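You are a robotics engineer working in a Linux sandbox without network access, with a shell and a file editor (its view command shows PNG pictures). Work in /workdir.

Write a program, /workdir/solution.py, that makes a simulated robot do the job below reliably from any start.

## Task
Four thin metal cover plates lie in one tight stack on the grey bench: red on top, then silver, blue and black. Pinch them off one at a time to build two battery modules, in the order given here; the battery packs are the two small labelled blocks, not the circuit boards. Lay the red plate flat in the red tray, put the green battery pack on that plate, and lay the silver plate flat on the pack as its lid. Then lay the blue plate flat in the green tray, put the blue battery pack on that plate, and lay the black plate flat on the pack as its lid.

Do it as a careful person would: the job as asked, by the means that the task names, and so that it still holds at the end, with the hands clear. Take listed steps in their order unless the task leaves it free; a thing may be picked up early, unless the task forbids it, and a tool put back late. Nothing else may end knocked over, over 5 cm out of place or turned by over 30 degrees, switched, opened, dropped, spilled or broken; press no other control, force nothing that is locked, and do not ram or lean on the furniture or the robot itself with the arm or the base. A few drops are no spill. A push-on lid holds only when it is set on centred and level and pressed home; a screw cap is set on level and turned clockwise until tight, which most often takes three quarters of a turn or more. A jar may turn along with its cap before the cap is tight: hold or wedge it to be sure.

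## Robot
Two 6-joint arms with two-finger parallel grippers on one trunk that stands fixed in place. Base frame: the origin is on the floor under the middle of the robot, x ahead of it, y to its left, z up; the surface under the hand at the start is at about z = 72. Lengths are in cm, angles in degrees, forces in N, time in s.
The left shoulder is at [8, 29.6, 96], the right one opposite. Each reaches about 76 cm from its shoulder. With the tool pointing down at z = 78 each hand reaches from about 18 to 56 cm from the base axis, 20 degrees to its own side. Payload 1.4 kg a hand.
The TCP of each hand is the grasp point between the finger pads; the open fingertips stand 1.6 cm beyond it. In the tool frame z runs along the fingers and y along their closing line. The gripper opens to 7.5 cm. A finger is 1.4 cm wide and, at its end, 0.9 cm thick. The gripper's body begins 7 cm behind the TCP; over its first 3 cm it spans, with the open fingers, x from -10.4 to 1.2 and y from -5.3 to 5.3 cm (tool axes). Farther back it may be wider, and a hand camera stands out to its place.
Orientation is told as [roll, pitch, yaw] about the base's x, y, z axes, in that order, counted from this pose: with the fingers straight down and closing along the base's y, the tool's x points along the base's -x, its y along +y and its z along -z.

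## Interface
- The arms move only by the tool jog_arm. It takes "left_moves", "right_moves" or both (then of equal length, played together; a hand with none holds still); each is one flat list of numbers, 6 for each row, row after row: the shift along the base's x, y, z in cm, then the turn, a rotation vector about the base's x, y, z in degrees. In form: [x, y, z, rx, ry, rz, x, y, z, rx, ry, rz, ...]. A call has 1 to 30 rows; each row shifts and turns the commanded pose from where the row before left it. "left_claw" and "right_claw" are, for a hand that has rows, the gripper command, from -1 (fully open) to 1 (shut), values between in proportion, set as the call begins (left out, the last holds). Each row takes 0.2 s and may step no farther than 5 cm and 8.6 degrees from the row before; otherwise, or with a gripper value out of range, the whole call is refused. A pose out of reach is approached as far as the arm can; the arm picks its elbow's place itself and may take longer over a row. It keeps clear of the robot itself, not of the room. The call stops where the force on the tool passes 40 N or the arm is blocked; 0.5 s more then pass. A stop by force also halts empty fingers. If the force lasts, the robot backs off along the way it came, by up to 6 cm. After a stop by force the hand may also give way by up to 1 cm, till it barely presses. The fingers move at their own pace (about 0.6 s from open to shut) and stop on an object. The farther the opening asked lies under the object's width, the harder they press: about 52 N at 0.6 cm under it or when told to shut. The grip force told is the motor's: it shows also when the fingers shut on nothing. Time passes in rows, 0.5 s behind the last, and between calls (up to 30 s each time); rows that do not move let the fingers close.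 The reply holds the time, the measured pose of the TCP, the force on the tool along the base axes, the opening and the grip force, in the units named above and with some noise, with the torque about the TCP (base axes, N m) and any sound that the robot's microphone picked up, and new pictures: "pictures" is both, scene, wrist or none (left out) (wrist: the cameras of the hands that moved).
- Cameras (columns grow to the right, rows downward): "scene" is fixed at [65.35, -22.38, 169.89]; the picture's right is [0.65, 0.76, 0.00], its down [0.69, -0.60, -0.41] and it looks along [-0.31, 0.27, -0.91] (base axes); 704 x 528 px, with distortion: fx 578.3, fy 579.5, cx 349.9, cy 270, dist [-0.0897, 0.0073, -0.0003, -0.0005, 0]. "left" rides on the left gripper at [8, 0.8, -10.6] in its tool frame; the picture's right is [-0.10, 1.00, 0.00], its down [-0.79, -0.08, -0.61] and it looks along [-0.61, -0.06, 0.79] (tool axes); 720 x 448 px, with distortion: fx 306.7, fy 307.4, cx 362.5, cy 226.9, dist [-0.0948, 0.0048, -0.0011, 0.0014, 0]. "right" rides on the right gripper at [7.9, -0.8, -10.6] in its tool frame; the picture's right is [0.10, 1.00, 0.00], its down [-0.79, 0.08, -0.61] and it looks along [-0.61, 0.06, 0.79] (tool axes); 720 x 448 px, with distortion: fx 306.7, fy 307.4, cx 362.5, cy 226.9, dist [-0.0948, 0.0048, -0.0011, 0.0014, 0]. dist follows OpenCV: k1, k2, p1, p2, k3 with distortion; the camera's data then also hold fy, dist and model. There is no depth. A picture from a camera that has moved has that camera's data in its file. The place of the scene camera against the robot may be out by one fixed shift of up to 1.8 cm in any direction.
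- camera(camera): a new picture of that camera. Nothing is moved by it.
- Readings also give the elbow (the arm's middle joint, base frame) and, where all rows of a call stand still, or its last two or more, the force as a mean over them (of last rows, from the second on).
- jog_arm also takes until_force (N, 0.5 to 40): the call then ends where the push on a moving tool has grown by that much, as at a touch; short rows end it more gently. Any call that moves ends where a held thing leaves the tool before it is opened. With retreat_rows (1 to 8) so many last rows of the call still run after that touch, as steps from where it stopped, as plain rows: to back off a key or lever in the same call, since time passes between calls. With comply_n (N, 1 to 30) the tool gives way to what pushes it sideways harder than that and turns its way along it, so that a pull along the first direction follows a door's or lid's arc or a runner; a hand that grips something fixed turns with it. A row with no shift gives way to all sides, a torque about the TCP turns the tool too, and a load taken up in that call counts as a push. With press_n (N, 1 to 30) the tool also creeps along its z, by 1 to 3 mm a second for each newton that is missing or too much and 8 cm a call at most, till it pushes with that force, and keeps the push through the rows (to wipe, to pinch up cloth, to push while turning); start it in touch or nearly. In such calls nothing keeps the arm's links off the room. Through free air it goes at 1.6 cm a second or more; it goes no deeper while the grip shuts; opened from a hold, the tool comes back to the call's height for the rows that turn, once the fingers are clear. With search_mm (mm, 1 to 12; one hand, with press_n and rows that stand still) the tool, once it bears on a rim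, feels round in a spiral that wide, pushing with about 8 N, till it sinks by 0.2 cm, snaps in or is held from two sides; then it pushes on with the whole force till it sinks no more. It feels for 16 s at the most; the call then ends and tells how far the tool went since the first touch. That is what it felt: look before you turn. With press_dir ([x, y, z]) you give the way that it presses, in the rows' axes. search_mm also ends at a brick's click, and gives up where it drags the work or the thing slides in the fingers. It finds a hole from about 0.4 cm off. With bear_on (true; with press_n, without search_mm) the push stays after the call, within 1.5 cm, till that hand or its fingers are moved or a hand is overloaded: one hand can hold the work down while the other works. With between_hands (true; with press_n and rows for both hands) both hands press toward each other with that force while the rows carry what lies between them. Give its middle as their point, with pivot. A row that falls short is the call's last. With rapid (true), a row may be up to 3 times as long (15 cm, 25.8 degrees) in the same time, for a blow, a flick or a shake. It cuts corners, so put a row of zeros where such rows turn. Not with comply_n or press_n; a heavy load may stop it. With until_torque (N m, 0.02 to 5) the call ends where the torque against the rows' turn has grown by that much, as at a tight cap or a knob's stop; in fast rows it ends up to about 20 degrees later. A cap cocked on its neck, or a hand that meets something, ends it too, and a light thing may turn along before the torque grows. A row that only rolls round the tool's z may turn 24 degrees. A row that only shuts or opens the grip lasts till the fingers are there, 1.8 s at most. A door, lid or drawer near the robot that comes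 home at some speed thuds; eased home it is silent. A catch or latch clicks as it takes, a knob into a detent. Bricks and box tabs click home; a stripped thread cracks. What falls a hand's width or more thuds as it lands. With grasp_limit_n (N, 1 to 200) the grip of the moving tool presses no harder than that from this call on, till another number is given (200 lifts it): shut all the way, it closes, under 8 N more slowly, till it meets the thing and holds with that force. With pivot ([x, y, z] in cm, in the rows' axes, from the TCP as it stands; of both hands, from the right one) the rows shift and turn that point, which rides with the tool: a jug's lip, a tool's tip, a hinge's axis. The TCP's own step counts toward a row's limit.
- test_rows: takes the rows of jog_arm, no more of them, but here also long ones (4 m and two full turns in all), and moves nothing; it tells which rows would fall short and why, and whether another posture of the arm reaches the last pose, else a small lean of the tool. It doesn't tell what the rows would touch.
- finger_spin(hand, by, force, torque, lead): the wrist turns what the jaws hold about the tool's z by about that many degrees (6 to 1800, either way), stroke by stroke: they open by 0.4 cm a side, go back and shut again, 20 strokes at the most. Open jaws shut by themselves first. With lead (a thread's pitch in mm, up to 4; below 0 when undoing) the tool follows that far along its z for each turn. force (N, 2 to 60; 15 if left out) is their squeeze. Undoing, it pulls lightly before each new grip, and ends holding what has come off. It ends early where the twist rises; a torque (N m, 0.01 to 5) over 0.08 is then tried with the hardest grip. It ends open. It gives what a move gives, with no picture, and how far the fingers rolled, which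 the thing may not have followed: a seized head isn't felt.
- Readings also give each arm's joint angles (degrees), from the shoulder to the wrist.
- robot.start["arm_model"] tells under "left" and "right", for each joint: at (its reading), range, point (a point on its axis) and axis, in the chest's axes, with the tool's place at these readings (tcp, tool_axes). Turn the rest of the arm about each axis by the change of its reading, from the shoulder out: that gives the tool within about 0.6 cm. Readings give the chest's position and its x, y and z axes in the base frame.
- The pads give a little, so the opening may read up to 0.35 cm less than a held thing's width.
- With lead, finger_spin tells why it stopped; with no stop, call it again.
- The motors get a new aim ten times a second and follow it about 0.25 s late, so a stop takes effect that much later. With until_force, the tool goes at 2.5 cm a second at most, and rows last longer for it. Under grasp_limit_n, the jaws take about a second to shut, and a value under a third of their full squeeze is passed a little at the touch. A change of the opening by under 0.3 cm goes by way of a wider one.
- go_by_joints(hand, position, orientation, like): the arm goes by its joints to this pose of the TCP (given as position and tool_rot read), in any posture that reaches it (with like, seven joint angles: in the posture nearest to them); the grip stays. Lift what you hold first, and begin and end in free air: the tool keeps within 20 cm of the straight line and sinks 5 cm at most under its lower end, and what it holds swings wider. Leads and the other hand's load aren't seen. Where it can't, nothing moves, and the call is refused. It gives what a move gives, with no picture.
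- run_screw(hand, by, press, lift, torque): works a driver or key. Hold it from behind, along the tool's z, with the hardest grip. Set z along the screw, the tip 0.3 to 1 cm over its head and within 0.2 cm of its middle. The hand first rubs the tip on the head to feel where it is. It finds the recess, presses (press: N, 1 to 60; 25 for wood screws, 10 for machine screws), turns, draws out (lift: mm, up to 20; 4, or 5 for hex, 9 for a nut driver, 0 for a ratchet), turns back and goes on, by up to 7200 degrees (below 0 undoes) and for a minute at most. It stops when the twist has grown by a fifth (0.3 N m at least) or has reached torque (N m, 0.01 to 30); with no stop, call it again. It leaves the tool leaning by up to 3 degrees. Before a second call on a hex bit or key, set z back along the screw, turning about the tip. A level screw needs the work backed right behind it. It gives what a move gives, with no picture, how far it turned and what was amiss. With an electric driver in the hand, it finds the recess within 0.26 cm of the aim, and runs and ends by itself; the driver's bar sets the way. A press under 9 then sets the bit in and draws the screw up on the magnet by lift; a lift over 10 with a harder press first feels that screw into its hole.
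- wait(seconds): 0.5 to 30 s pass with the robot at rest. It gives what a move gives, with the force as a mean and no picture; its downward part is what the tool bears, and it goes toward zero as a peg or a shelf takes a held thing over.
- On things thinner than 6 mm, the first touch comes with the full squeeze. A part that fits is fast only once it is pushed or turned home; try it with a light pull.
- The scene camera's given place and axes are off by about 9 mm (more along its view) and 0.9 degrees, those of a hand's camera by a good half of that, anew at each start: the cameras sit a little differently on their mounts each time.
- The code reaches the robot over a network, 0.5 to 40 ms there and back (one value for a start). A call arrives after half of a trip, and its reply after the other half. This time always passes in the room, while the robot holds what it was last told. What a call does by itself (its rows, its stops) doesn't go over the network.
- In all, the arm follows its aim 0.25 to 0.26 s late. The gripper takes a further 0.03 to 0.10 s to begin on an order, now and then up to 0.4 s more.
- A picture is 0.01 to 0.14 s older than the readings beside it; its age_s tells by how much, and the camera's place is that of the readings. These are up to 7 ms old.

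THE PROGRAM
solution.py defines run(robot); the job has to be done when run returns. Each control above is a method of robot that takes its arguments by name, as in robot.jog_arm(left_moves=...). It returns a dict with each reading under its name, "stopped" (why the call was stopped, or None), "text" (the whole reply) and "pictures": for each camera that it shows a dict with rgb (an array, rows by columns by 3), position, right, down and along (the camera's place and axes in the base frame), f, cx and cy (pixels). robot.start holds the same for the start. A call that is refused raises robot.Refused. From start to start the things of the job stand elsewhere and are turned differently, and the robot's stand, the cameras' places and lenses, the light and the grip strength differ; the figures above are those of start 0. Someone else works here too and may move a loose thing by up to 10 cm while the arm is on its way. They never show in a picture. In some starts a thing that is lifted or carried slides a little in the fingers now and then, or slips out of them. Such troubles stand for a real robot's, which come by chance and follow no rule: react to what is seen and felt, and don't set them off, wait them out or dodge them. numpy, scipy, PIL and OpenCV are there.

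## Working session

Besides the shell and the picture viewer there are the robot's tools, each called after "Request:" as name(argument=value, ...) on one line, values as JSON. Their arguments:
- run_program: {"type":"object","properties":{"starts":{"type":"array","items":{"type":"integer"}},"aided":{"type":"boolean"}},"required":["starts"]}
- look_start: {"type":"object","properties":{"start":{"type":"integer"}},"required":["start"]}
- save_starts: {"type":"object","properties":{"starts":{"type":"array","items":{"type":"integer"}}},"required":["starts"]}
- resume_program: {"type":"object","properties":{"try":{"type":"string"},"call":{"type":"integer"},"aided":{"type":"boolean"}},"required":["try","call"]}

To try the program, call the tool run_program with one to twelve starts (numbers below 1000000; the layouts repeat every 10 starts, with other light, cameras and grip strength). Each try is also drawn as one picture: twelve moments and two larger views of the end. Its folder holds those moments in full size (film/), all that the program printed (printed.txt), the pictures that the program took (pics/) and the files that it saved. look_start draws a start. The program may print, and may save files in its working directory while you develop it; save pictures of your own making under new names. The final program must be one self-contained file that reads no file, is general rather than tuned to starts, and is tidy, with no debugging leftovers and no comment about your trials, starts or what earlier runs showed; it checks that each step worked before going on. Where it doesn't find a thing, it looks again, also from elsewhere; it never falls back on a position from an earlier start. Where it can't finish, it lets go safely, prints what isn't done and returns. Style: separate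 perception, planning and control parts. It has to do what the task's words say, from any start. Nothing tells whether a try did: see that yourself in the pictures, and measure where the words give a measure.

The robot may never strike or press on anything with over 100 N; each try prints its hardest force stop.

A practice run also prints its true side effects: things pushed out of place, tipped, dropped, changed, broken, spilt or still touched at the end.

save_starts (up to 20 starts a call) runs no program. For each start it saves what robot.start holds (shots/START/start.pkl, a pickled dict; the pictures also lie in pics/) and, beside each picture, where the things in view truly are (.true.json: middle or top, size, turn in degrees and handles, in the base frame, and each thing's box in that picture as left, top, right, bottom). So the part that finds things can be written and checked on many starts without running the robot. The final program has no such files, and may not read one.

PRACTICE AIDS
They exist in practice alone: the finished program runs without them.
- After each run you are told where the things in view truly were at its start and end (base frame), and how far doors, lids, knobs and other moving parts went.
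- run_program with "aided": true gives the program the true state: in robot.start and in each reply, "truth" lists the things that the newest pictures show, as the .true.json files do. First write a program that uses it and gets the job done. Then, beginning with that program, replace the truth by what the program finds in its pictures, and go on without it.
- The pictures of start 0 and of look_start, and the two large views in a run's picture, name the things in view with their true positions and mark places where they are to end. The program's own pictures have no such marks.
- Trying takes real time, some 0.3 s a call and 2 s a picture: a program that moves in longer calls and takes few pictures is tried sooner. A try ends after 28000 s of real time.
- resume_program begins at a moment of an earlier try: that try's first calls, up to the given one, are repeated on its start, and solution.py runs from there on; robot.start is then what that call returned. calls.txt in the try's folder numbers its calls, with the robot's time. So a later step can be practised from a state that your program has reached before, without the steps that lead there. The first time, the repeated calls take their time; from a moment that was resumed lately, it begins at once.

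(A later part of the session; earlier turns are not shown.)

Request:
run_program(starts=[270,271,273,274,275,276,277,278], aided=true)

```text
start 270: the program ran to its end; ended at 682 s after 335 calls; force stops 0; side effects: none; picture: runs/047_start270/film.png
truly, at the start (base frame, cm): aluminium plate middle [44.0, -27.0, 72.7], turned -90.0 degrees; red rework tray middle [46.4, 4.5, 73.2], turned 173.0 degrees; battery pack middle [43.0, 22.5, 73.1], turned -158.0 degrees; aluminium plate middle [44.0, -27.0, 72.5], turned -90.0 degrees; aluminium plate middle [44.0, -27.0, 72.3], turned -90.0 degrees; green pass tray middle [42.0, -13.0, 73.2], turned 0.0 degrees; battery pack middle [56.1, 25.4, 73.1], turned -132.0 degrees; aluminium plate middle [44.0, -27.0, 72.1], turned -90.0 degrees; circuit board middle [58.0, -27.0, 72.9], turned -86.0 degrees
truly, at the end (base frame, cm): aluminium plate middle [44.7, 5.0, 72.5], turned -67.0 degrees; red rework tray middle [46.5, 4.6, 73.2], turned 173.0 degrees; aluminium plate middle [44.6, 4.5, 74.9], turned -67.0 degrees; aluminium plate middle [42.4, -12.7, 72.5], turned -92.0 degrees; green pass tray middle [42.3, -13.0, 73.2], turned 0.0 degrees; battery pack middle [42.3, -12.8, 73.7], turned 178.0 degrees; aluminium plate middle [42.0, -12.6, 74.9], turned -92.0 degrees; flash button middle [59.2, -49.0, 77.2], slid to -0.0 (shut 0.0, open 0.4); test button middle [59.2, -44.0, 77.2], slid to -0.0 (shut 0.0, open 0.4); engrave button middle [65.0, 45.0, 78.7], slid to -0.0 (shut 0.0, open 0.4); main switch middle [65.0, 55.0, 79.1], turned to 0.0 degrees (shut 0.0, open 90.0); inspect button middle [65.0, 37.0, 78.7], slid to -0.0 (shut 0.0, open 0.4); circuit board middle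 [58.0, -27.0, 72.9], turned -86.0 degrees; hex key middle [65.5, -31.0, 72.2], turned -85.0 degrees; tester lid middle [72.8, -52.0, 80.0], turned to -0.0 degrees (shut 0.0, open 100.0)
truly, parts that move: engrave button slides from 0 (shut) to 4 (open) mm: -0 at the start, -0 to -0 on the way, -0 at the end; main switch turns from 0 (shut) to 90 (open) degrees: 0 at the start, 0 to 0 on the way, 0 at the end; inspect button slides from 0 (shut) to 4 (open) mm: -0 at the start, -0 to -0 on the way, -0 at the end; flash button slides from 0 (shut) to 4 (open) mm: -0 at the start, -0 to -0 on the way, -0 at the end; test button slides from 0 (shut) to 4 (open) mm: -0 at the start, -0 to -0 on the way, -0 at the end; tester lid clamp turns from 0 (shut) to 90 (open) degrees: 90 at the start, 90 to 90 on the way, 90 at the end; reset button slides from 0 (shut) to 4 (open) mm: -0 at the start, -0 to -0 on the way, -0 at the end; kitchen scale tare button slides from 0 (shut) to 2 (open) mm: -0 at the start, -0 to -0 on the way, -0 at the end
FORCED DROP of the red plate at n51 [48.68 -2.12 76.96]
FORCED DROP of the red plate at n79 [47.82 -1.4  77.23]
FORCED DROP of the blue pack at n238 [ 44.08 -13.99  77.5 ]
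FORCED DROP of the blue pack at n260 [ 41.67 -10.32  77.09]
end n335 t682 cpu 123

start 271: the program ran to its end; ended at 691 s after 379 calls; force stops 0; side effects: none; picture: runs/047_start271/film.png
truly, at the start (base frame, cm): aluminium plate middle [44.0, -27.0, 72.7], turned -90.0 degrees; red rework tray middle [33.6, 4.8, 73.2], turned -2.0 degrees; battery pack middle [47.9, 22.4, 73.1], turned 20.0 degrees; aluminium plate middle [44.0, -27.0, 72.5], turned -90.0 degrees; aluminium plate middle [44.0, -27.0, 72.3], turned -90.0 degrees; green pass tray middle [42.0, -13.0, 73.2], turned 0.0 degrees; battery pack middle [53.3, 5.0, 73.1], turned 2.0 degrees; aluminium plate middle [44.0, -27.0, 72.1], turned -90.0 degrees; circuit board middle [58.0, -27.0, 72.9], turned -86.0 degrees
truly, at the end (base frame, cm): aluminium plate middle [32.6, 5.1, 72.5], turned -91.0 degrees; red rework tray middle [32.8, 4.8, 73.2], turned -2.0 degrees; aluminium plate middle [32.3, 5.2, 74.9], turned -91.0 degrees; aluminium plate middle [40.0, -12.5, 72.5], turned -90.0 degrees; green pass tray middle [42.2, -13.0, 73.2], turned 0.0 degrees; battery pack middle [39.9, -12.2, 73.7], turned 1.0 degrees; aluminium plate middle [39.6, -11.9, 74.9], turned -90.0 degrees; engrave button middle [65.0, 45.0, 78.7], slid to -0.0 (shut 0.0, open 0.4); circuit board middle [58.0, -27.0, 72.9], turned -86.0 degrees; inspect button middle [65.0, 37.0, 78.7], slid to -0.0 (shut 0.0, open 0.4); tester lid clamp middle [67.1, -61.8, 81.7], turned to 90.0 degrees (shut 0.0, open 90.0); hex key middle [65.5, -31.0, 72.2], turned -85.0 degrees
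truly, parts that move: engrave button slides from 0 (shut) to 4 (open) mm: -0 at the start, -0 to -0 on the way, -0 at the end; main switch turns from 0 (shut) to 90 (open) degrees: 0 at the start, 0 to 0 on the way, 0 at the end; inspect button slides from 0 (shut) to 4 (open) mm: -0 at the start, -0 to -0 on the way, -0 at the end; flash button slides from 0 (shut) to 4 (open) mm: -0 at the start, -0 to -0 on the way, -0 at the end; test button slides from 0 (shut) to 4 (open) mm: -0 at the start, -0 to -0 on the way, -0 at the end; tester lid clamp turns from 0 (shut) to 90 (open) degrees: 90 at the start, 90 to 90 on the way, 90 at the end; tester lid turns from 0 (shut) to 100 (open) degrees: -0 at the start, -0 to -0 on the way, -0 at the end; kitchen scale tare button slides from 0 (shut) to 2 (open) mm: -0 at the start, -0 to -0 on the way, -0 at the end
FORCED DROP of the red plate at n65 [33.97  7.36 76.44]
FORCED DROP of the green pack at n134 [34.62  2.74 76.7 ]
FORCED DROP of the blue pack at n270 [ 40.59 -15.62  76.73]
FORCED DROP of the black plate at n329 [40.08 -9.3  76.03]
end n379 t691 cpu 96

start 273: the program ran to its end; ended at 813 s after 441 calls; force stops 0; side effects: none; picture: runs/047_start273/film.png
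truly, at the start (base frame, cm): aluminium plate middle [44.0, -22.0, 72.7], turned -90.0 degrees; red rework tray middle [32.7, 10.6, 73.2], turned 174.0 degrees; battery pack middle [29.0, 31.6, 73.1], turned 121.0 degrees; aluminium plate middle [44.0, -22.0, 72.5], turned -90.0 degrees; aluminium plate middle [44.0, -22.0, 72.3], turned -90.0 degrees; green pass tray middle [41.4, -6.1, 73.2], turned -178.0 degrees; battery pack middle [57.9, 16.7, 73.1], turned -116.0 degrees; aluminium plate middle [44.0, -22.0, 72.1], turned -90.0 degrees; inspect button middle [65.0, 42.0, 78.7], slid to -0.0 (shut 0.0, open 0.4)
truly, at the end (base frame, cm): aluminium plate middle [31.0, 10.6, 72.5], turned -6.0 degrees; red rework tray middle [32.7, 10.5, 73.2], turned 174.0 degrees; aluminium plate middle [30.7, 10.5, 74.9], turned -5.0 degrees; aluminium plate middle [41.3, -5.9, 72.5], turned -88.0 degrees; green pass tray middle [41.5, -6.1, 73.2], turned -178.0 degrees; battery pack middle [41.1, -6.1, 73.7], turned -178.0 degrees; aluminium plate middle [40.9, -6.1, 74.9], turned -87.0 degrees; flash button middle [59.2, -44.0, 77.2], slid to -0.0 (shut 0.0, open 0.4); test button middle [59.2, -39.0, 77.2], slid to -0.0 (shut 0.0, open 0.4); engrave button middle [65.0, 50.0, 78.7], slid to -0.0 (shut 0.0, open 0.4); inspect button middle [65.0, 42.0, 78.7], slid to -0.0 (shut 0.0, open 0.4); main switch middle [65.0, 60.0, 79.1], turned to 0.0 degrees (shut 0.0, open 90.0); tester lid clamp middle [67.1, -56.8, 81.7], turned to 90.0 degrees (shut 0.0, open 90.0); circuit board middle [58.0, -22.0, 72.9], turned -86.0 degrees
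truly, parts that move: inspect button slides from 0 (shut) to 4 (open) mm: -0 at the start, -0 to -0 on the way, -0 at the end; engrave button slides from 0 (shut) to 4 (open) mm: -0 at the start, -0 to -0 on the way, -0 at the end; main switch turns from 0 (shut) to 90 (open) degrees: 0 at the start, 0 to 0 on the way, 0 at the end; flash button slides from 0 (shut) to 4 (open) mm: -0 at the start, -0 to -0 on the way, -0 at the end; test button slides from 0 (shut) to 4 (open) mm: -0 at the start, -0 to -0 on the way, -0 at the end; tester lid clamp turns from 0 (shut) to 90 (open) degrees: 90 at the start, 90 to 90 on the way, 90 at the end; tester lid turns from 0 (shut) to 100 (open) degrees: -0 at the start, -0 to -0 on the way, -0 at the end; kitchen scale tare button slides from 0 (shut) to 2 (open) mm: -0 at the start, -0 to -0 on the way, -0 at the end
the fingers did not close well on the silver plate
FORCED DROP of the silver plate at n171 [45.4  -9.84 76.69]
DRAG the silver plate n179 [ 46.17 -16.56  72.39] tilt 1 to [ 39.17 -16.56  72.  ]
the silver plate does not feel as it looks
FORCED DROP of the blue plate at n280 [ 49.29 -16.09  76.42]
the fingers did not close well on the blue plate
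FORCED DROP of the blue plate at n345 [46.95 -6.49 76.4 ]
end n441 t813 cpu 117

start 274: the program ran to its end; ended at 1161 s after 592 calls; force stops 0; side effects: none; picture: runs/047_start274/film.png
truly, at the start (base frame, cm): aluminium plate middle [44.0, -27.0, 72.7], turned -90.0 degrees; red rework tray middle [36.7, 6.7, 73.2], turned 98.0 degrees; battery pack middle [45.4, 34.8, 73.1], turned -132.0 degrees; aluminium plate middle [44.0, -27.0, 72.5], turned -90.0 degrees; aluminium plate middle [44.0, -27.0, 72.3], turned -90.0 degrees; green pass tray middle [42.0, -13.0, 73.2], turned 0.0 degrees; battery pack middle [52.5, 16.1, 73.1], turned 24.0 degrees; inspect button middle [65.0, 37.0, 78.7], slid to -0.0 (shut 0.0, open 0.4); engrave button middle [65.0, 45.0, 78.7], slid to -0.0 (shut 0.0, open 0.4); reset button middle [73.0, 34.5, 78.7], slid to -0.0 (shut 0.0, open 0.4); test button middle [59.2, -44.0, 77.2], slid to -0.0 (shut 0.0, open 0.4); flash button middle [59.2, -49.0, 77.2], slid to -0.0 (shut 0.0, open 0.4); main switch middle [65.0, 55.0, 79.1], turned to 0.0 degrees (shut 0.0, open 90.0); circuit board middle [58.0, -27.0, 72.9], turned -86.0 degrees
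truly, at the end (base frame, cm): aluminium plate middle [37.3, 4.1, 72.5], turned -88.0 degrees; red rework tray middle [36.6, 6.7, 73.2], turned 98.0 degrees; aluminium plate middle [36.9, 4.1, 74.9], turned -88.0 degrees; aluminium plate middle [41.8, -12.9, 72.5], turned -90.0 degrees; green pass tray middle [42.0, -13.0, 73.2], turned 0.0 degrees; battery pack middle [41.6, -13.1, 73.7], turned 0.0 degrees; aluminium plate middle [41.4, -13.0, 74.9], turned -90.0 degrees; flash button middle [59.2, -49.0, 77.2], slid to -0.0 (shut 0.0, open 0.4); test button middle [59.2, -44.0, 77.2], slid to -0.0 (shut 0.0, open 0.4); circuit board middle [58.0, -27.0, 72.9], turned -86.0 degrees; tester lid clamp middle [67.1, -61.8, 81.7], turned to 90.0 degrees (shut 0.0, open 90.0); hex key middle [65.5, -31.0, 72.2], turned -85.0 degrees; tester lid middle [72.8, -52.0, 80.0], turned to -0.0 degrees (shut 0.0, open 100.0)
truly, parts that move: inspect button slides from 0 (shut) to 4 (open) mm: -0 at the start, -0 to -0 on the way, -0 at the end; engrave button slides from 0 (shut) to 4 (open) mm: -0 at the start, -0 to -0 on the way, -0 at the end; reset button slides from 0 (shut) to 4 (open) mm: -0 at the start, -0 to -0 on the way, -0 at the end; test button slides from 0 (shut) to 4 (open) mm: -0 at the start, -0 to -0 on the way, -0 at the end; flash button slides from 0 (shut) to 4 (open) mm: -0 at the start, -0 to -0 on the way, -0 at the end; main switch turns from 0 (shut) to 90 (open) degrees: 0 at the start, 0 to 0 on the way, 0 at the end; tester lid clamp turns from 0 (shut) to 90 (open) degrees: 90 at the start, 90 to 90 on the way, 90 at the end; tester lid turns from 0 (shut) to 100 (open) degrees: -0 at the start, -0 to -0 on the way, -0 at the end
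FORCED DROP of the red plate at n53 [49.98 -9.92 77.06]
DRAG the red plate n61 [ 47.59 -14.87  72.4 ] tilt 0 to [ 46.18 -14.36  72.4 ]
FORCED DROP of the red plate at n100 [37.24  8.3  76.71]
DRAG the red plate n110 [40.01  5.25 72.4 ] tilt 0 to [37.66  4.4  72.4 ]
FORCED DROP of the green pack at n147 [43.39 12.46 77.18]
DRAG the green pack n155 [45.47 19.13 72.  ] tilt 0 to [45.73 20.61 72.  ]
FORCED DROP of the green pack at n185 [41.42  3.64 76.92]
DRAG the green pack n195 [45.17  7.8  72.  ] tilt 0 to [47.85 10.05 72.  ]
FORCED DROP of the silver plate at n266 [39.94  5.32 76.67]
ASIDE the green pack False
DRAG the silver plate n298 [42.56  2.29 73.98] tilt 32 to [37.86  4.   72.6 ]
ASIDE the silver plate False
FORCED DROP of the silver plate at n346 [42.06 23.88 76.21]
FORCED DROP of the black plate at n512 [ 45.85 -24.86  76.51]
FORCED DROP of the black plate at n544 [ 48.04 -20.85  76.79]
end n592 t1161 cpu 204

start 275: the program ran to its end; ended at 1201 s after 585 calls; force stops 0; side effects: none; picture: runs/047_start275/film.png
truly, at the start (base frame, cm): aluminium plate middle [44.0, -27.0, 72.7], turned -90.0 degrees; red rework tray middle [36.2, 2.9, 73.2], turned 1.0 degrees; battery pack middle [33.4, 20.8, 73.1], turned 143.0 degrees; aluminium plate middle [44.0, -27.0, 72.5], turned -90.0 degrees; aluminium plate middle [44.0, -27.0, 72.3], turned -90.0 degrees; green pass tray middle [42.0, -13.0, 73.2], turned 0.0 degrees; battery pack middle [50.4, 22.6, 73.1], turned -68.0 degrees; aluminium plate middle [44.0, -27.0, 72.1], turned -90.0 degrees; test button middle [59.2, -44.0, 77.2], slid to -0.0 (shut 0.0, open 0.4); flash button middle [59.2, -49.0, 77.2], slid to -0.0 (shut 0.0, open 0.4); inspect button middle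 [65.0, 37.0, 78.7], slid to -0.0 (shut 0.0, open 0.4); circuit board middle [58.0, -27.0, 72.9], turned -86.0 degrees; reset button middle [73.0, 34.5, 78.7], slid to -0.0 (shut 0.0, open 0.4); engrave button middle [65.0, 45.0, 78.7], slid to -0.0 (shut 0.0, open 0.4)
truly, at the end (base frame, cm): aluminium plate middle [39.0, 3.0, 72.5], turned -91.0 degrees; red rework tray middle [36.2, 2.9, 73.2], turned 1.0 degrees; aluminium plate middle [39.2, 2.7, 74.9], turned -91.0 degrees; aluminium plate middle [40.2, -12.9, 72.5], turned -90.0 degrees; green pass tray middle [42.3, -13.0, 73.2], turned 0.0 degrees; battery pack middle [40.2, -13.2, 73.7], turned 180.0 degrees; aluminium plate middle [40.0, -13.2, 74.9], turned -90.0 degrees; test button middle [59.2, -44.0, 77.2], slid to -0.0 (shut 0.0, open 0.4); engrave button middle [65.0, 45.0, 78.7], slid to -0.0 (shut 0.0, open 0.4); main switch middle [65.0, 55.0, 79.1], turned to 0.0 degrees (shut 0.0, open 90.0); inspect button middle [65.0, 37.0, 78.7], slid to -0.0 (shut 0.0, open 0.4); circuit board middle [58.0, -27.0, 72.9], turned -86.0 degrees; tester lid clamp middle [67.1, -61.8, 81.7], turned to 90.0 degrees (shut 0.0, open 90.0); hex key middle [65.5, -31.0, 72.2], turned -85.0 degrees; tester lid middle [72.8, -52.0, 80.0], turned to -0.0 degrees (shut 0.0, open 100.0)
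truly, parts that move: test button slides from 0 (shut) to 4 (open) mm: -0 at the start, -0 to -0 on the way, -0 at the end; flash button slides from 0 (shut) to 4 (open) mm: -0 at the start, -0 to -0 on the way, -0 at the end; inspect button slides from 0 (shut) to 4 (open) mm: -0 at the start, -0 to -0 on the way, -0 at the end; reset button slides from 0 (shut) to 4 (open) mm: -0 at the start, -0 to -0 on the way, -0 at the end; engrave button slides from 0 (shut) to 4 (open) mm: -0 at the start, -0 to -0 on the way, -0 at the end; main switch turns from 0 (shut) to 90 (open) degrees: 0 at the start, 0 to 0 on the way, 0 at the end; tester lid clamp turns from 0 (shut) to 90 (open) degrees: 90 at the start, 90 to 90 on the way, 90 at the end; tester lid turns from 0 (shut) to 100 (open) degrees: -0 at the start, -0 to -0 on the way, -0 at the end
the right arm stopped: stopped in row 8 (right hand): the held thing left the tool; the commanded pose is now the measured one
the right arm stopped: stopped in row 15 (right hand): the held thing left the tool; the commanded pose is now the measured one
FORCED DROP of the silver plate at n159 [38.81  5.72 76.79]
FORCED DROP of the silver plate at n196 [40.62  2.   76.55]
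ASIDE the silver plate True
the right arm stopped: stopped in row 6 (right hand): the held thing left the tool; the commanded pose is now the measured one
DRAG the blue plate n312 [ 48.29 -15.99  73.85] tilt 19 to [ 46.79 -15.99  73.62]
FORCED DROP of the blue plate at n339 [ 43.12 -13.68  77.09]
DRAG the blue plate n347 [ 45.72 -14.77  72.53] tilt 2 to [ 44.31 -15.28  73.49]
DRAG the blue plate n365 [ 45.27 -14.84  72.4 ] tilt 0 to [ 46.68 -14.33  72.4 ]
FORCED DROP of the blue pack at n433 [51.1  17.03 76.26]
the right arm stopped: stopped in row 5 (right hand): the held thing left the tool; the commanded pose is now the measured one
FORCED DROP of the black plate at n527 [ 43.92 -11.88  76.68]
DRAG the black plate n535 [ 48.12 -16.04  73.73] tilt 19 to [ 46.62 -16.04  73.63]
end n585 t1201 cpu 259

start 276: the program ran to its end; ended at 2801 s after 625 calls; force stops 0; side effects: none; picture: runs/047_start276/film.png
truly, at the start (base frame, cm): aluminium plate middle [44.0, -27.0, 72.7], turned -90.0 degrees; red rework tray middle [43.3, 8.1, 73.2], turned 19.0 degrees; battery pack middle [33.9, 29.2, 73.1], turned 44.0 degrees; aluminium plate middle [44.0, -27.0, 72.5], turned -90.0 degrees; aluminium plate middle [44.0, -27.0, 72.3], turned -90.0 degrees; green pass tray middle [47.2, -12.3, 73.2], turned -4.0 degrees; battery pack middle [60.3, 13.8, 73.1], turned -31.0 degrees; aluminium plate middle [44.0, -27.0, 72.1], turned -90.0 degrees; circuit board middle [58.0, -27.0, 72.9], turned -86.0 degrees; hex key middle [65.5, -31.0, 72.2], turned -85.0 degrees
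truly, at the end (base frame, cm): aluminium plate middle [41.5, 7.8, 72.5], turned -24.0 degrees; red rework tray middle [43.3, 8.0, 73.2], turned 19.0 degrees; battery pack middle [45.3, 10.6, 73.6], turned -113.0 degrees; aluminium plate middle [38.3, 5.0, 72.6], turned -45.0 degrees; aluminium plate middle [44.0, -27.0, 72.3], turned -90.0 degrees; green pass tray middle [47.2, -12.3, 73.2], turned -4.0 degrees; battery pack middle [60.3, 13.8, 73.1], turned -31.0 degrees; aluminium plate middle [44.0, -27.0, 72.1], turned -90.0 degrees; flash button middle [59.2, -49.0, 77.2], slid to -0.0 (shut 0.0, open 0.4); test button middle [59.2, -44.0, 77.2], slid to -0.0 (shut 0.0, open 0.4); engrave button middle [65.0, 45.0, 78.7], slid to -0.0 (shut 0.0, open 0.4); circuit board middle [58.0, -27.0, 72.9], turned -86.0 degrees; inspect button middle [65.0, 37.0, 78.7], slid to -0.0 (shut 0.0, open 0.4); tester lid clamp middle [67.1, -61.8, 81.7], turned to 90.0 degrees (shut 0.0, open 90.0); hex key middle [65.5, -31.0, 72.2], turned -85.0 degrees; tester lid middle [72.8, -52.0, 80.0], turned to -0.0 degrees (shut 0.0, open 100.0)
truly, parts that move: engrave button slides from 0 (shut) to 4 (open) mm: -0 at the start, -0 to -0 on the way, -0 at the end; main switch turns from 0 (shut) to 90 (open) degrees: 0 at the start, 0 to 0 on the way, 0 at the end; inspect button slides from 0 (shut) to 4 (open) mm: -0 at the start, -0 to -0 on the way, -0 at the end; flash button slides from 0 (shut) to 4 (open) mm: -0 at the start, -0 to -0 on the way, -0 at the end; test button slides from 0 (shut) to 4 (open) mm: -0 at the start, -0 to -0 on the way, -0 at the end; tester lid clamp turns from 0 (shut) to 90 (open) degrees: 90 at the start, 90 to 90 on the way, 90 at the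 end; reset button slides from 0 (shut) to 4 (open) mm: -0 at the start, -0 to -0 on the way, -0 at the end; kitchen scale tare button slides from 0 (shut) to 2 (open) mm: -0 at the start, -0 to -0 on the way, -0 at the end
FORCED DROP of the red plate at n58 [47.5  -1.86 76.88]
the green pack has been moved
the left hand lost its load
ASIDE the green pack False
TIP OVER n138 [42.  30.  72.8 45.   0.   0. ]
FORCED DROP of the green pack at n140 [41.3 25.1 78.3]
FORCED DROP of the silver plate at n298 [38.92  8.03 76.05]
DRAG the green pack n308 [41.32  7.8  72.58] tilt 0 to [45.15 11.01 72.4 ]
The job cannot go on: the green pack is nowhere to be seen.
Not done: the green pack on the red plate.
Not done: the silver plate on the green pack.
Not done: the blue plate on the green tray.
Not done: the blue pack on the blue plate.
Not done: the black plate on the blue pack.
end n625 t2802 cpu 1590

start 277: the program ran to its end; ended at 770 s after 389 calls; force stops 0; side effects: none; picture: runs/047_start277/film.png
truly, at the start (base frame, cm): aluminium plate middle [44.0, -22.0, 72.7], turned -90.0 degrees; red rework tray middle [42.0, 7.0, 73.2], turned 0.0 degrees; battery pack middle [34.2, 20.5, 73.1], turned 45.0 degrees; aluminium plate middle [44.0, -22.0, 72.5], turned -90.0 degrees; aluminium plate middle [44.0, -22.0, 72.3], turned -90.0 degrees; green pass tray middle [42.0, -8.0, 73.2], turned 0.0 degrees; battery pack middle [50.3, 25.2, 73.1], turned -169.0 degrees; aluminium plate middle [44.0, -22.0, 72.1], turned -90.0 degrees; circuit board middle [58.0, -22.0, 72.9], turned -86.0 degrees; hex key middle [65.5, -26.0, 72.2], turned -85.0 degrees; test button middle [59.2, -39.0, 77.2], slid to -0.0 (shut 0.0, open 0.4); flash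 button middle [59.2, -44.0, 77.2], slid to -0.0 (shut 0.0, open 0.4); inspect button middle [65.0, 42.0, 78.7], slid to -0.0 (shut 0.0, open 0.4)
truly, at the end (base frame, cm): aluminium plate middle [41.4, 6.6, 72.5], turned -31.0 degrees; red rework tray middle [42.0, 7.0, 73.2], turned 0.0 degrees; battery pack middle [41.6, 6.7, 73.7], turned 59.0 degrees; aluminium plate middle [41.3, 7.0, 74.9], turned -31.0 degrees; aluminium plate middle [39.8, -7.6, 72.5], turned -90.0 degrees; green pass tray middle [41.8, -8.0, 73.2], turned 0.0 degrees; battery pack middle [40.0, -7.8, 73.7], turned 179.0 degrees; aluminium plate middle [39.8, -7.4, 74.9], turned -90.0 degrees; engrave button middle [65.0, 50.0, 78.7], slid to -0.0 (shut 0.0, open 0.4); inspect button middle [65.0, 42.0, 78.7], slid to -0.0 (shut 0.0, open 0.4); main switch middle [65.0, 60.0, 79.1], turned to 0.0 degrees (shut 0.0, open 90.0); tester lid clamp middle [67.1, -56.8, 81.7], turned to 90.0 degrees (shut 0.0, open 90.0); circuit board middle [58.0, -22.0, 72.9], turned -86.0 degrees
truly, parts that move: test button slides from 0 (shut) to 4 (open) mm: -0 at the start, -0 to -0 on the way, -0 at the end; flash button slides from 0 (shut) to 4 (open) mm: -0 at the start, -0 to -0 on the way, -0 at the end; inspect button slides from 0 (shut) to 4 (open) mm: -0 at the start, -0 to -0 on the way, -0 at the end; engrave button slides from 0 (shut) to 4 (open) mm: -0 at the start, -0 to -0 on the way, -0 at the end; main switch turns from 0 (shut) to 90 (open) degrees: 0 at the start, 0 to 0 on the way, 0 at the end; tester lid clamp turns from 0 (shut) to 90 (open) degrees: 90 at the start, 90 to 90 on the way, 90 at the end; tester lid turns from 0 (shut) to 100 (open) degrees: -0 at the start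, -0 to -0 on the way, -0 at the end; kitchen scale tare button slides from 0 (shut) to 2 (open) mm: -0 at the start, -0 to -0 on the way, -0 at the end
FORCED DROP of the red plate at n57 [41.84  7.39 76.14]
FORCED DROP of the red plate at n90 [40.13  8.9  76.32]
FORCED DROP of the blue pack at n220 [51.79 21.71 76.52]
FORCED DROP of the black plate at n280 [40.54 -5.27 76.01]
ASIDE the black plate True
FORCED DROP of the black plate at n317 [ 47.26 -13.96  76.46]
DRAG the black plate n325 [46.82 -7.86 72.4 ] tilt 0 to [47.97 -8.83 72.4 ]
end n389 t770 cpu 128

start 278: the program ran to its end; ended at 1170 s after 518 calls; force stops 0; side effects: none; picture: runs/047_start278/film.png
truly, at the start (base frame, cm): aluminium plate middle [44.0, -22.0, 72.7], turned -90.0 degrees; red rework tray middle [36.1, 9.8, 73.2], turned -171.0 degrees; battery pack middle [31.6, 26.1, 73.1], turned 63.0 degrees; aluminium plate middle [44.0, -22.0, 72.5], turned -90.0 degrees; aluminium plate middle [44.0, -22.0, 72.3], turned -90.0 degrees; green pass tray middle [46.3, -7.8, 73.2], turned 174.0 degrees; battery pack middle [53.2, 30.1, 73.1], turned -35.0 degrees; aluminium plate middle [44.0, -22.0, 72.1], turned -90.0 degrees; circuit board middle [58.0, -22.0, 72.9], turned -86.0 degrees; inspect button middle [65.0, 42.0, 78.7], slid to -0.0 (shut 0.0, open 0.4)
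truly, at the end (base frame, cm): aluminium plate middle [36.0, 9.4, 72.5], turned -51.0 degrees; red rework tray middle [36.2, 9.5, 73.2], turned -170.0 degrees; aluminium plate middle [35.8, 9.5, 74.9], turned -52.0 degrees; aluminium plate middle [46.7, -8.0, 72.5], turned -6.0 degrees; green pass tray middle [46.3, -8.0, 73.2], turned 174.0 degrees; battery pack middle [46.4, -8.2, 73.7], turned 83.0 degrees; aluminium plate middle [46.6, -8.3, 74.9], turned -7.0 degrees; flash button middle [59.2, -44.0, 77.2], slid to -0.0 (shut 0.0, open 0.4); test button middle [59.2, -39.0, 77.2], slid to -0.0 (shut 0.0, open 0.4); engrave button middle [65.0, 50.0, 78.7], slid to -0.0 (shut 0.0, open 0.4); inspect button middle [65.0, 42.0, 78.7], slid to -0.0 (shut 0.0, open 0.4); main switch middle [65.0, 60.0, 79.1], turned to 0.0 degrees (shut 0.0, open 90.0); tester lid clamp middle [67.1, -56.8, 81.7], turned to 90.0 degrees (shut 0.0, open 90.0); circuit board middle [58.0, -22.0, 72.9], turned -86.0 degrees; reset button middle [73.0, 39.5, 78.7], slid to -0.0 (shut 0.0, open 0.4); tester lid middle [72.8, -47.0, 80.0], turned to -0.0 degrees (shut 0.0, open 100.0)
truly, parts that move: inspect button slides from 0 (shut) to 4 (open) mm: -0 at the start, -0 to -0 on the way, -0 at the end; engrave button slides from 0 (shut) to 4 (open) mm: -0 at the start, -0 to -0 on the way, -0 at the end; main switch turns from 0 (shut) to 90 (open) degrees: 0 at the start, 0 to 0 on the way, 0 at the end; flash button slides from 0 (shut) to 4 (open) mm: -0 at the start, -0 to -0 on the way, -0 at the end; test button slides from 0 (shut) to 4 (open) mm: -0 at the start, -0 to -0 on the way, -0 at the end; tester lid clamp turns from 0 (shut) to 90 (open) degrees: 90 at the start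, 90 to 90 on the way, 90 at the end; tester lid turns from 0 (shut) to 100 (open) degrees: -0 at the start, -0 to -0 on the way, -0 at the end; kitchen scale tare button slides from 0 (shut) to 2 (open) mm: -0 at the start, -0 to -0 on the way, -0 at the end
FORCED DROP of the red plate at n59 [42.76  4.36 76.94]
FORCED DROP of the red plate at n76 [39.2   6.71 77.29]
FORCED DROP of the green pack at n130 [40.57 16.7  77.37]
the left hand does not settle
FORCED DROP of the silver plate at n211 [ 49.53 -10.04  77.01]
FORCED DROP of the silver plate at n231 [33.35  1.98 76.67]
DRAG the silver plate n246 [32.9  -4.24 72.  ] tilt 0 to [30.4  -4.24 72.  ]
FORCED DROP of the blue pack at n357 [48.46 -6.68 77.12]
ASIDE the blue pack False
TIP OVER n388 [54.   12.   72.8  35.18 35.18 84.92]
FORCED DROP of the black plate at n454 [ 50.29 -10.27  76.97]
FORCED DROP of the black plate at n476 [ 51.96 -10.15  76.38]
end n518 t1170 cpu 253
```

```bash
cd /workdir && ls && ls bak | tail -20 && cat build.sh && wc -l src/*
```

```text
__pycache__
bak
build.sh
dev
pics
runs
shots
solution.py
src
start0
solution_026.py
solution_042.py
src_a
src_b
src_c
src_d
src_e
src_f
src_g
src_h
src_i
src_j
#!/bin/bash
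cd /workdir; cat src/[0-9]*.py "$@" > solution.py; python3 -m py_compile solution.py && echo built
   37 src/00_head.py
  166 src/10_geometry.py
  111 src/20_views.py
  249 src/30_outlines.py
  165 src/40_calibration.py
  337 src/50_world.py
  295 src/60_planning.py
  170 src/70_control.py
  264 src/80_handling.py
  201 src/90_job.py
 1995 total
```

```bash
cd /workdir && cat dev/lg.sh; cat dev/sv.py; cat dev/load.py; ls runs 2>/dev/null | tail -5; ls tries 2>/dev/null | tail -12
```

```text
#!/bin/bash
# lg.sh RUN from-regex [lines]
grep -v 'give\|module cpu' /workdir/runs/$1/out.txt | awk '/^  look/{v=$2; next} {print v, $0}' | awk '!/track .* True vis .* sup (0\.9|1\.0)/ || /tilt [1-9]/' | grep -v 'track the .* tray True' | awk -v p="$2" '$0~p{f=1} f' | head -${3:-60} | cut -c1-150
exec(open('/workdir/dev/load.py').read())
run=sys.argv[1]; r=rec(run); ims=[]
for i in sys.argv[2:]:
    v,W,V=gv(run,r,int(i.rstrip('r'))); im=v.rgb.copy() if i.endswith('r') else annotated(v,W); cv2.putText(im,i,(5,20),0,.7,(255,255,0),2); ims.append(im)
show(ims,2 if len(ims)>1 else 1)
import glob,pickle,os,json,sys
import numpy as np, cv2
np.set_printoptions(precision=2,suppress=True,linewidth=200)
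SRC=''.join(open(f).read() for f in sorted(glob.glob('/workdir/src/[0-9]*.py')))
open('/tmp/sol_src.py','w').write(SRC)
exec(compile(SRC,'/tmp/sol_src.py','exec'))
def shot(s): return pickle.load(open(f'/workdir/shots/{s}/start.pkl','rb'))
def show(ims,cols=2,name='a'):
    ims=list(ims); H=max(i.shape[0] for i in ims); W=max(i.shape[1] for i in ims)
    ims=[cv2.copyMakeBorder(i,0,H-i.shape[0],0,W-i.shape[1],0) for i in ims]
    while len(ims)%cols: ims.append(np.zeros_like(ims[0]))
    cv2.imwrite(f'/workdir/pics/{name}.png',np.vstack([np.hstack(ims[k:k+cols]) for k in range(0,len(ims),cols)])[:,:,::-1])
def draw(im,v,shape,pose,col=(255,255,0)):
    for c,_ in shape.contours:
        for p in outline(v,pose,c)[1]:
            if 0<=p[0]<im.shape[1]-1 and 0<=p[1]<im.shape[0]-1: im[int(p[1]+.5),int(p[0]+.5)]=col
def rec(run):
    r=pickle.load(open(f'/workdir/runs/{run}/rec.pkl','rb'))
    for f in sorted(glob.glob(f'/workdir/runs/{run}/views*.pkl')): r['views']+=pickle.load(open(f,'rb'))
    return r
def getview(run,V):
    if 'png' in V['pic']: rgb=cv2.imdecode(V['pic']['png'],1)
    else:
        fs=[f for f in glob.glob(f"/workdir/runs/{run}/pics/*_{V['cam']}.json") if np.abs(np.array(json.load(open(f))['position'])-V['pic']['position']).max()<.012]
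        if not fs: return None
        rgb=cv2.imread(fs[0][:-4]+'png')[:,:,::-1].copy()
    v=View(V['cam'],dict(V['pic'],rgb=rgb),V['joints']); v.pose=Pose.of_twist(V['pose']); v.doubt=V['doubt']; v.rgb=rgb
    return v
def crop(v,p,half=80,size=280,im=None):
    c=v.project(np.array(p)); return cv2.resize(cv2.getRectSubPix(v.rgb if im is None else im,(2*half,2*half),(float(c[0]),float(c[1]))),(size,size),interpolation=cv2.INTER_CUBIC)
def world_of(r,V):
    st=dict(r['start']); W=World(st)
    for t in W.things:
        if str(t) in V['things']:
            if str(t) in V.get('side',()): t.shape=PACK_ON_SIDE
            tw,layer,ns=V['things'][str(t)]; W.put(t,Pose.of_twist(tw)); t.layer=layer
            if not ns: t.stacked_on=()
    return W
def gv(run,r,i):
    V=r['views'][i]; v=getview(run,V)
    if 'hidden' in V: v.hidden=cv2.imdecode(V['hidden'],0)
    return v,world_of(r,V),V
def annotated(v,W,hid=True):
    im=v.rgb.copy()
    if hid: cv2.drawContours(im,cv2.findContours(v.hidden,cv2.RETR_LIST,cv2.CHAIN_APPROX_NONE)[0],-1,(255,0,255),1)
    for t in W.known: draw(im,v,t.shape,t.pose)
    return im
047_start274
047_start275
047_start276
047_start277
047_start278
```

```bash
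cd /workdir && cat src/00_head.py src/10_geometry.py src/20_views.py
```

```text
"""Builds two battery modules from a tight stack of four thin cover plates.

Perception fits the outlines of the known things to the pictures and, from the same fits,
calibrates the soft arms and the cameras. Planning chooses grips, places and routes that the arms
reach. Control moves an arm against its joint friction. The job does each step, looks whether it
worked, and redoes what did not. Lengths are in cm, angles in degrees, forces in N.
"""

from collections import Counter, defaultdict
from contextlib import suppress
from copy import copy
from dataclasses import dataclass, replace
from itertools import compress, product

import cv2
import numpy as np
from scipy.linalg import block_diag
from scipy.spatial.transform import Rotation

SIDES = ("left", "right")
BENCH_Z = 72.0
BENCH_AREA = np.array([[20.0, 76.0], [-48.0, 52.0]])
CARRY_Z = BENCH_Z + 4.4
TIP_BEYOND_TCP = 1.6
TIP_EDGE = 0.25
FULL_OPENING = 7.5
PINCH_DEPTH = 0.1
TRAY_FLOOR = 0.4
TRAY_INSIDE = (18.8, 11.8)


class Setback(Exception):
    """A step did not work; the job looks again and retries."""


class Lost(Exception):
    """A thing was not found, so the job cannot go on."""


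# ---------------------------------------------------------------------------
# Geometry
# ---------------------------------------------------------------------------

def rotation(vector):
    """Matrix of a rotation vector in degrees."""
    return cv2.Rodrigues(np.radians(np.asarray(vector, float)))[0]


def rotation_vector(matrix):
    """Rotation vector, in degrees, of a matrix."""
    return Rotation.from_matrix(matrix).as_rotvec(degrees=True)


def attitude(yaw, lean=0.0, roll=0.0):
    """Axes turned by yaw, with the fingers leaning forward and the closing line rolled."""
    return rotation([0, 0, yaw]) @ rotation([0, -lean, 0]) @ rotation([roll, 0, 0])


def wrapped(angle, period=360.0):
    return (angle + period / 2) % period - period / 2


def skew(v):
    return np.array([[0, -v[2], v[1]], [v[2], 0, -v[0]], [-v[1], v[0], 0]])


def nearest_rotation(matrix):
    left, _, right = np.linalg.svd(matrix)
    return left @ right


def twist_transfer(offset):
    """Maps a small twist (cm, degrees) at one point to the same motion at a point that far away."""
    matrix = np.eye(6)
    matrix[:3, 3:] = -np.radians(skew(offset))
    return matrix


def twist_axes(R):
    """Maps a twist given in the axes R to the axes that R is given in."""
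    return np.kron(np.eye(2), R)


class Pose:
    """A rigid placement. Things have x along their length and z up; a hand has its origin between
    the fingertips, y along the closing line and z from the fingertips toward the wrist."""

    def __init__(self, p=(0.0, 0.0, 0.0), R=None):
        self.p = np.array(p, float)
        self.R = np.eye(3) if R is None else R

    @classmethod
    def level(cls, x, y, z, yaw):
        return cls([x, y, z], attitude(yaw))

    @classmethod
    def of_twist(cls, twist):
        return cls(twist[:3], rotation(twist[3:]))

    def __matmul__(self, other):
        if isinstance(other, Pose):
            return Pose(self.p + self.R @ other.p, self.R @ other.R)
        return np.asarray(other, float) @ self.R.T + self.p

    @property
    def inverse(self):
        return Pose(-self.R.T @ self.p, self.R.T)

    @property
    def twist(self):
        return np.r_[self.p, rotation_vector(self.R)]

    @property
    def yaw(self):
        return np.degrees(np.arctan2(self.R[1, 0], self.R[0, 0]))

    @property
    def tilt(self):
        return np.degrees(np.arccos(np.clip(self.R[2, 2], -1, 1)))

    def shifted(self, shift):
        return Pose(self.p + shift, self.R)

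    def raised(self, height):
        return self.shifted([0, 0, height])

    def turned(self, angle):
        """The same placement turned about its own z axis."""
        return Pose(self.p, self.R @ attitude(angle))

    def step_to(self, other):
        """Shift and turn, in the outer axes, that lead from this placement to the other."""
        return np.r_[other.p - self.p, rotation_vector(other.R @ self.R.T)]

    def distance(self, other):
        """Distance as seen from above."""
        return np.linalg.norm(self.p[:2] - other.p[:2])


class Chain:
    """The nominal kinematics of one arm: it swings, bends in three joints, rolls and spins."""

    MOVING = [0, 1, 3, 4, 5, 6]
    SQUARE = np.array([0.0, 0.0, 90.0, 90.0, 90.0, 0.0])
    TOOL_IN_HAND = Pose([0, 0, TIP_BEYOND_TCP], np.diag([-1.0, 1.0, -1.0]))

    def __init__(self, start, side):
        model = start["arm_model"][side]
        chest = Pose(start["chest position"], nearest_rotation(np.transpose(start["chest axes"])))
        tool = chest @ Pose(model["tcp"], nearest_rotation(np.transpose(model["tool_axes"])))
        axes = np.array(model["axis"])[self.MOVING] @ chest.R.T
        self.side = side
        self.limits = np.array(model["range"])[self.MOVING]
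        self.hand, self.axes, self.points = self.bend(
            tool @ self.TOOL_IN_HAND.inverse, axes / np.linalg.norm(axes, axis=1, keepdims=True),
            chest @ np.array(model["point"])[self.MOVING], self.SQUARE - np.array(model["at"])[self.MOVING])
        self.wrist = np.r_[self.points[5, :2], self.points[4, 2]]

    @staticmethod
    def bend(hand, axes, points, angles):
        """The hand, the joints' axes and points on them, after the joints have turned by these angles."""
        link, new_axes, new_points = Pose(), [], []
        for axis, point, angle in zip(axes, points, angles):
            new_axes.append(link.R @ axis)
            new_points.append(link @ point)
            turn = rotation(axis * angle)
            link = link @ Pose(point - turn @ point, turn)
        return link @ hand, np.array(new_axes), np.array(new_points)

    def forward(self, joints):
        """The hand, and the twist that one degree of each joint gives it."""
        hand, axes, points = self.bend(self.hand, self.axes, self.points, joints - self.SQUARE)
        return hand, np.vstack([np.radians(np.cross(axes, hand.p - points)).T, axes.T])

    def inverse(self, hand):
        """The joint angles, elbow up, that put the hand there; None if the arm is too short."""
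        wrist = hand @ (self.hand.inverse @ self.wrist) - self.points[0]
        swing = np.degrees(np.arctan2(wrist[1], wrist[0]))
        pitch, roll, spin = Rotation.from_matrix(attitude(-swing) @ hand.R).as_euler("YXZ", degrees=True)
        links = np.diff(np.vstack([self.points[:4], self.wrist]), axis=0)
        mount, upper, fore, last = links[:, 0] + 1j * links[:, 2]
        goal = np.hypot(*wrist[:2]) + 1j * wrist[2] - mount - last * np.exp(-1j * np.radians(pitch))
        cosine = (abs(goal) ** 2 - abs(upper) ** 2 - abs(fore) ** 2) / (2 * abs(upper * fore))
        if abs(cosine) > 1:
            return None
        elbow = np.angle(fore / upper) + np.arccos(cosine)
        shoulder, elbow = np.degrees([np.angle((upper + fore * np.exp(-1j * elbow)) / goal), elbow])
        angles = np.array([swing, shoulder, elbow, pitch - shoulder - elbow, roll, spin])
        return self.SQUARE + angles * np.sign(self.axes.sum(1))

    def read_hand(self, reading):
        roll, pitch, yaw = reading[self.side + "_tool_rot"]
        R = attitude(yaw, -pitch, roll)
        return Pose(reading[self.side + "_position"] - TIP_BEYOND_TCP * R[:, 2], R)

    def read_joints(self, reading):
        """The joint angles, sharpened by the finer reading of the tool's position."""
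        joints = np.array(reading[self.side + "_joint angles"])[self.MOVING]
        hand, jacobian = self.forward(joints)
        weight = np.array([6.0, 6.0, 6.0, 1.0, 1.0, 1.0])
        system = np.vstack([jacobian * weight[:, None], np.eye(6)])
        error = np.r_[hand.step_to(self.read_hand(reading)) * weight, np.zeros(6)]
        return joints + np.linalg.lstsq(system, error, rcond=None)[0]


# ---------------------------------------------------------------------------
# Perception: pictures
# ---------------------------------------------------------------------------

LEAST_CHROMA = {"red": 0.3, "green": 0.15, "blue": 0.24}
GREYS = {"silver": (0.25, 9.0), "black": (-1.0, 0.62)}


class View:
    """One picture with its lens, and the calibration's best guess of where it was taken from."""

    def __init__(self, camera, picture, joints=None):
        self.camera, self.joints = camera, joints
        self.focal = np.array([picture["f"], picture.get("fy", picture["f"])])
        self.centre = np.array([picture["cx"], picture["cy"]])
        self.distortion = np.array(picture.get("dist", np.zeros(5)), float)
        self.pose = reported_pose(picture)
        self.doubt = np.zeros((6, 6))
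        self.image = picture["rgb"].astype(np.float32)
        self.hidden = np.zeros(self.image.shape[:2], np.uint8)
        self.image /= bench_grey(self.image, self.colours(self.project(level_grid(BENCH_AREA, 1.0, BENCH_Z))))

    def pixels(self, local):
        """Pixels of points given in the camera's axes; far outside the picture where not in view."""
        depth = np.maximum(local[..., 2], 1e-3)
        x, y = local[..., 0] / depth, local[..., 1] / depth
        r2 = x * x + y * y
        k1, k2, p1, p2, k3 = self.distortion
        radial = 1 + r2 * (k1 + r2 * (k2 + r2 * k3))
        bent = np.stack([x * radial + 2 * p1 * x * y + p2 * (r2 + 2 * x * x),
                         y * radial + 2 * p2 * x * y + p1 * (r2 + 2 * y * y)], -1)
        return np.where((r2 < 3.5)[..., None], bent * self.focal + self.centre, -1e4)

    def project(self, points):
        return self.pixels(self.pose.inverse @ points)

    def doubt_at(self, pose):
        """Covariance, in its own axes, that the camera's uncertainty lends to a thing's pose."""
        transfer = twist_axes(pose.R.T) @ twist_transfer(pose.p - self.pose.p)
        return transfer @ self.doubt @ transfer.T

    def behind(self, solids, margin):
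        """A copy of the view that these convex solids, widened by a margin in pixels, block."""
        view = copy(self)
        view.hidden = self.hidden.copy()
        for corners in solids:
            local = self.pose.inverse @ corners
            if local[:, 2].max() > 0:
                local[:, 2] = np.maximum(local[:, 2], 0.56 * np.linalg.norm(local[:, :2], axis=1) + 1e-3)
                hull = cv2.convexHull(np.round(self.pixels(local)).astype(np.int32))
                cv2.fillConvexPoly(view.hidden, hull, 1)
                cv2.polylines(view.hidden, [hull], True, 1, 2 * int(margin) + 1)
        return view

    def colours(self, pixels):
        """Colours at a grid of pixels; not a number outside the picture and where it is blocked."""
        where = pixels.astype(np.float32)
        colours = cv2.remap(self.image, where, None, cv2.INTER_LINEAR, borderValue=(np.nan,) * 3)
        colours[cv2.remap(self.hidden, where, None, cv2.INTER_NEAREST) > 0] = np.nan
        return colours


def reported_pose(picture):
    axes = np.transpose([picture["right"], picture["down"], picture["along"]])
    return Pose(picture["position"], nearest_rotation(axes))


def level_grid(area, spacing, height):
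    """Rows and columns of points that cover an area at this height."""
    xs, ys = np.meshgrid(*(np.arange(low, high, spacing) for low, high in area))
    return np.dstack([xs, ys, np.full(xs.shape, height)])


def bench_grey(image, samples):
    """The colour that the well lit bench has in an image, given samples of which most show the bench."""
    samples = np.vstack([samples[np.isfinite(samples[..., 0])], np.zeros(3)]) + 1
    cast = np.median(samples / samples.mean(1, keepdims=True), axis=0)
    colours = image[::5, ::5].reshape(-1, 3) / cast
    light = colours.mean(1)
    greys = light[(np.ptp(colours, axis=1) < 0.25 * light) & (light > np.percentile(light, 60))]
    return cast * max(np.median(greys if len(greys) else light), 1)


def chroma(colours, name):
    red, green, blue = np.moveaxis(colours, -1, 0)
    if name == "red":
        return red - np.maximum(green, blue)
    if name == "green":
        return green - np.maximum(np.maximum(red, 2.5 * red - 1.5 * blue), 1.4 * blue - 0.4 * green)
    return blue - np.maximum(red, 2 * green - blue)


def purity(colours, name):
    """Above 1 where the colours pass as the named one."""
    light = colours.mean(-1)
    if name in GREYS:
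        darkest, lightest = GREYS[name]
        neutral = 2 - np.ptp(colours, axis=-1) / (0.25 * light + 0.05)
        return np.minimum(neutral, 1 + 5 * np.minimum(light - darkest, lightest - light))
    return chroma(colours, name) / (LEAST_CHROMA[name] * (light + 0.06))


def hand_solids(opening):
    """Corners, in the hand's axes, of the two fingers and the gripper's body."""
    finger = np.array([[-0.4, 0, 0], [0.25, 0, 0], [-0.4, 0.3, 0], [0.8, 0, 1.6], [-0.5, 0.7, 2.4],
                       [2.6, 0, 8.0], [-1.3, 0, 7.0], [-1.3, 2.0, 6.4], [-0.6, 2.0, 8.6]])
    finger[:, 1] += opening / 2
    body = np.array(list(product((-0.6, 4.0), (-4.0, 4.0), (7.9, 11.0))))
    return [finger, finger * [1, -1, 1], body]
```

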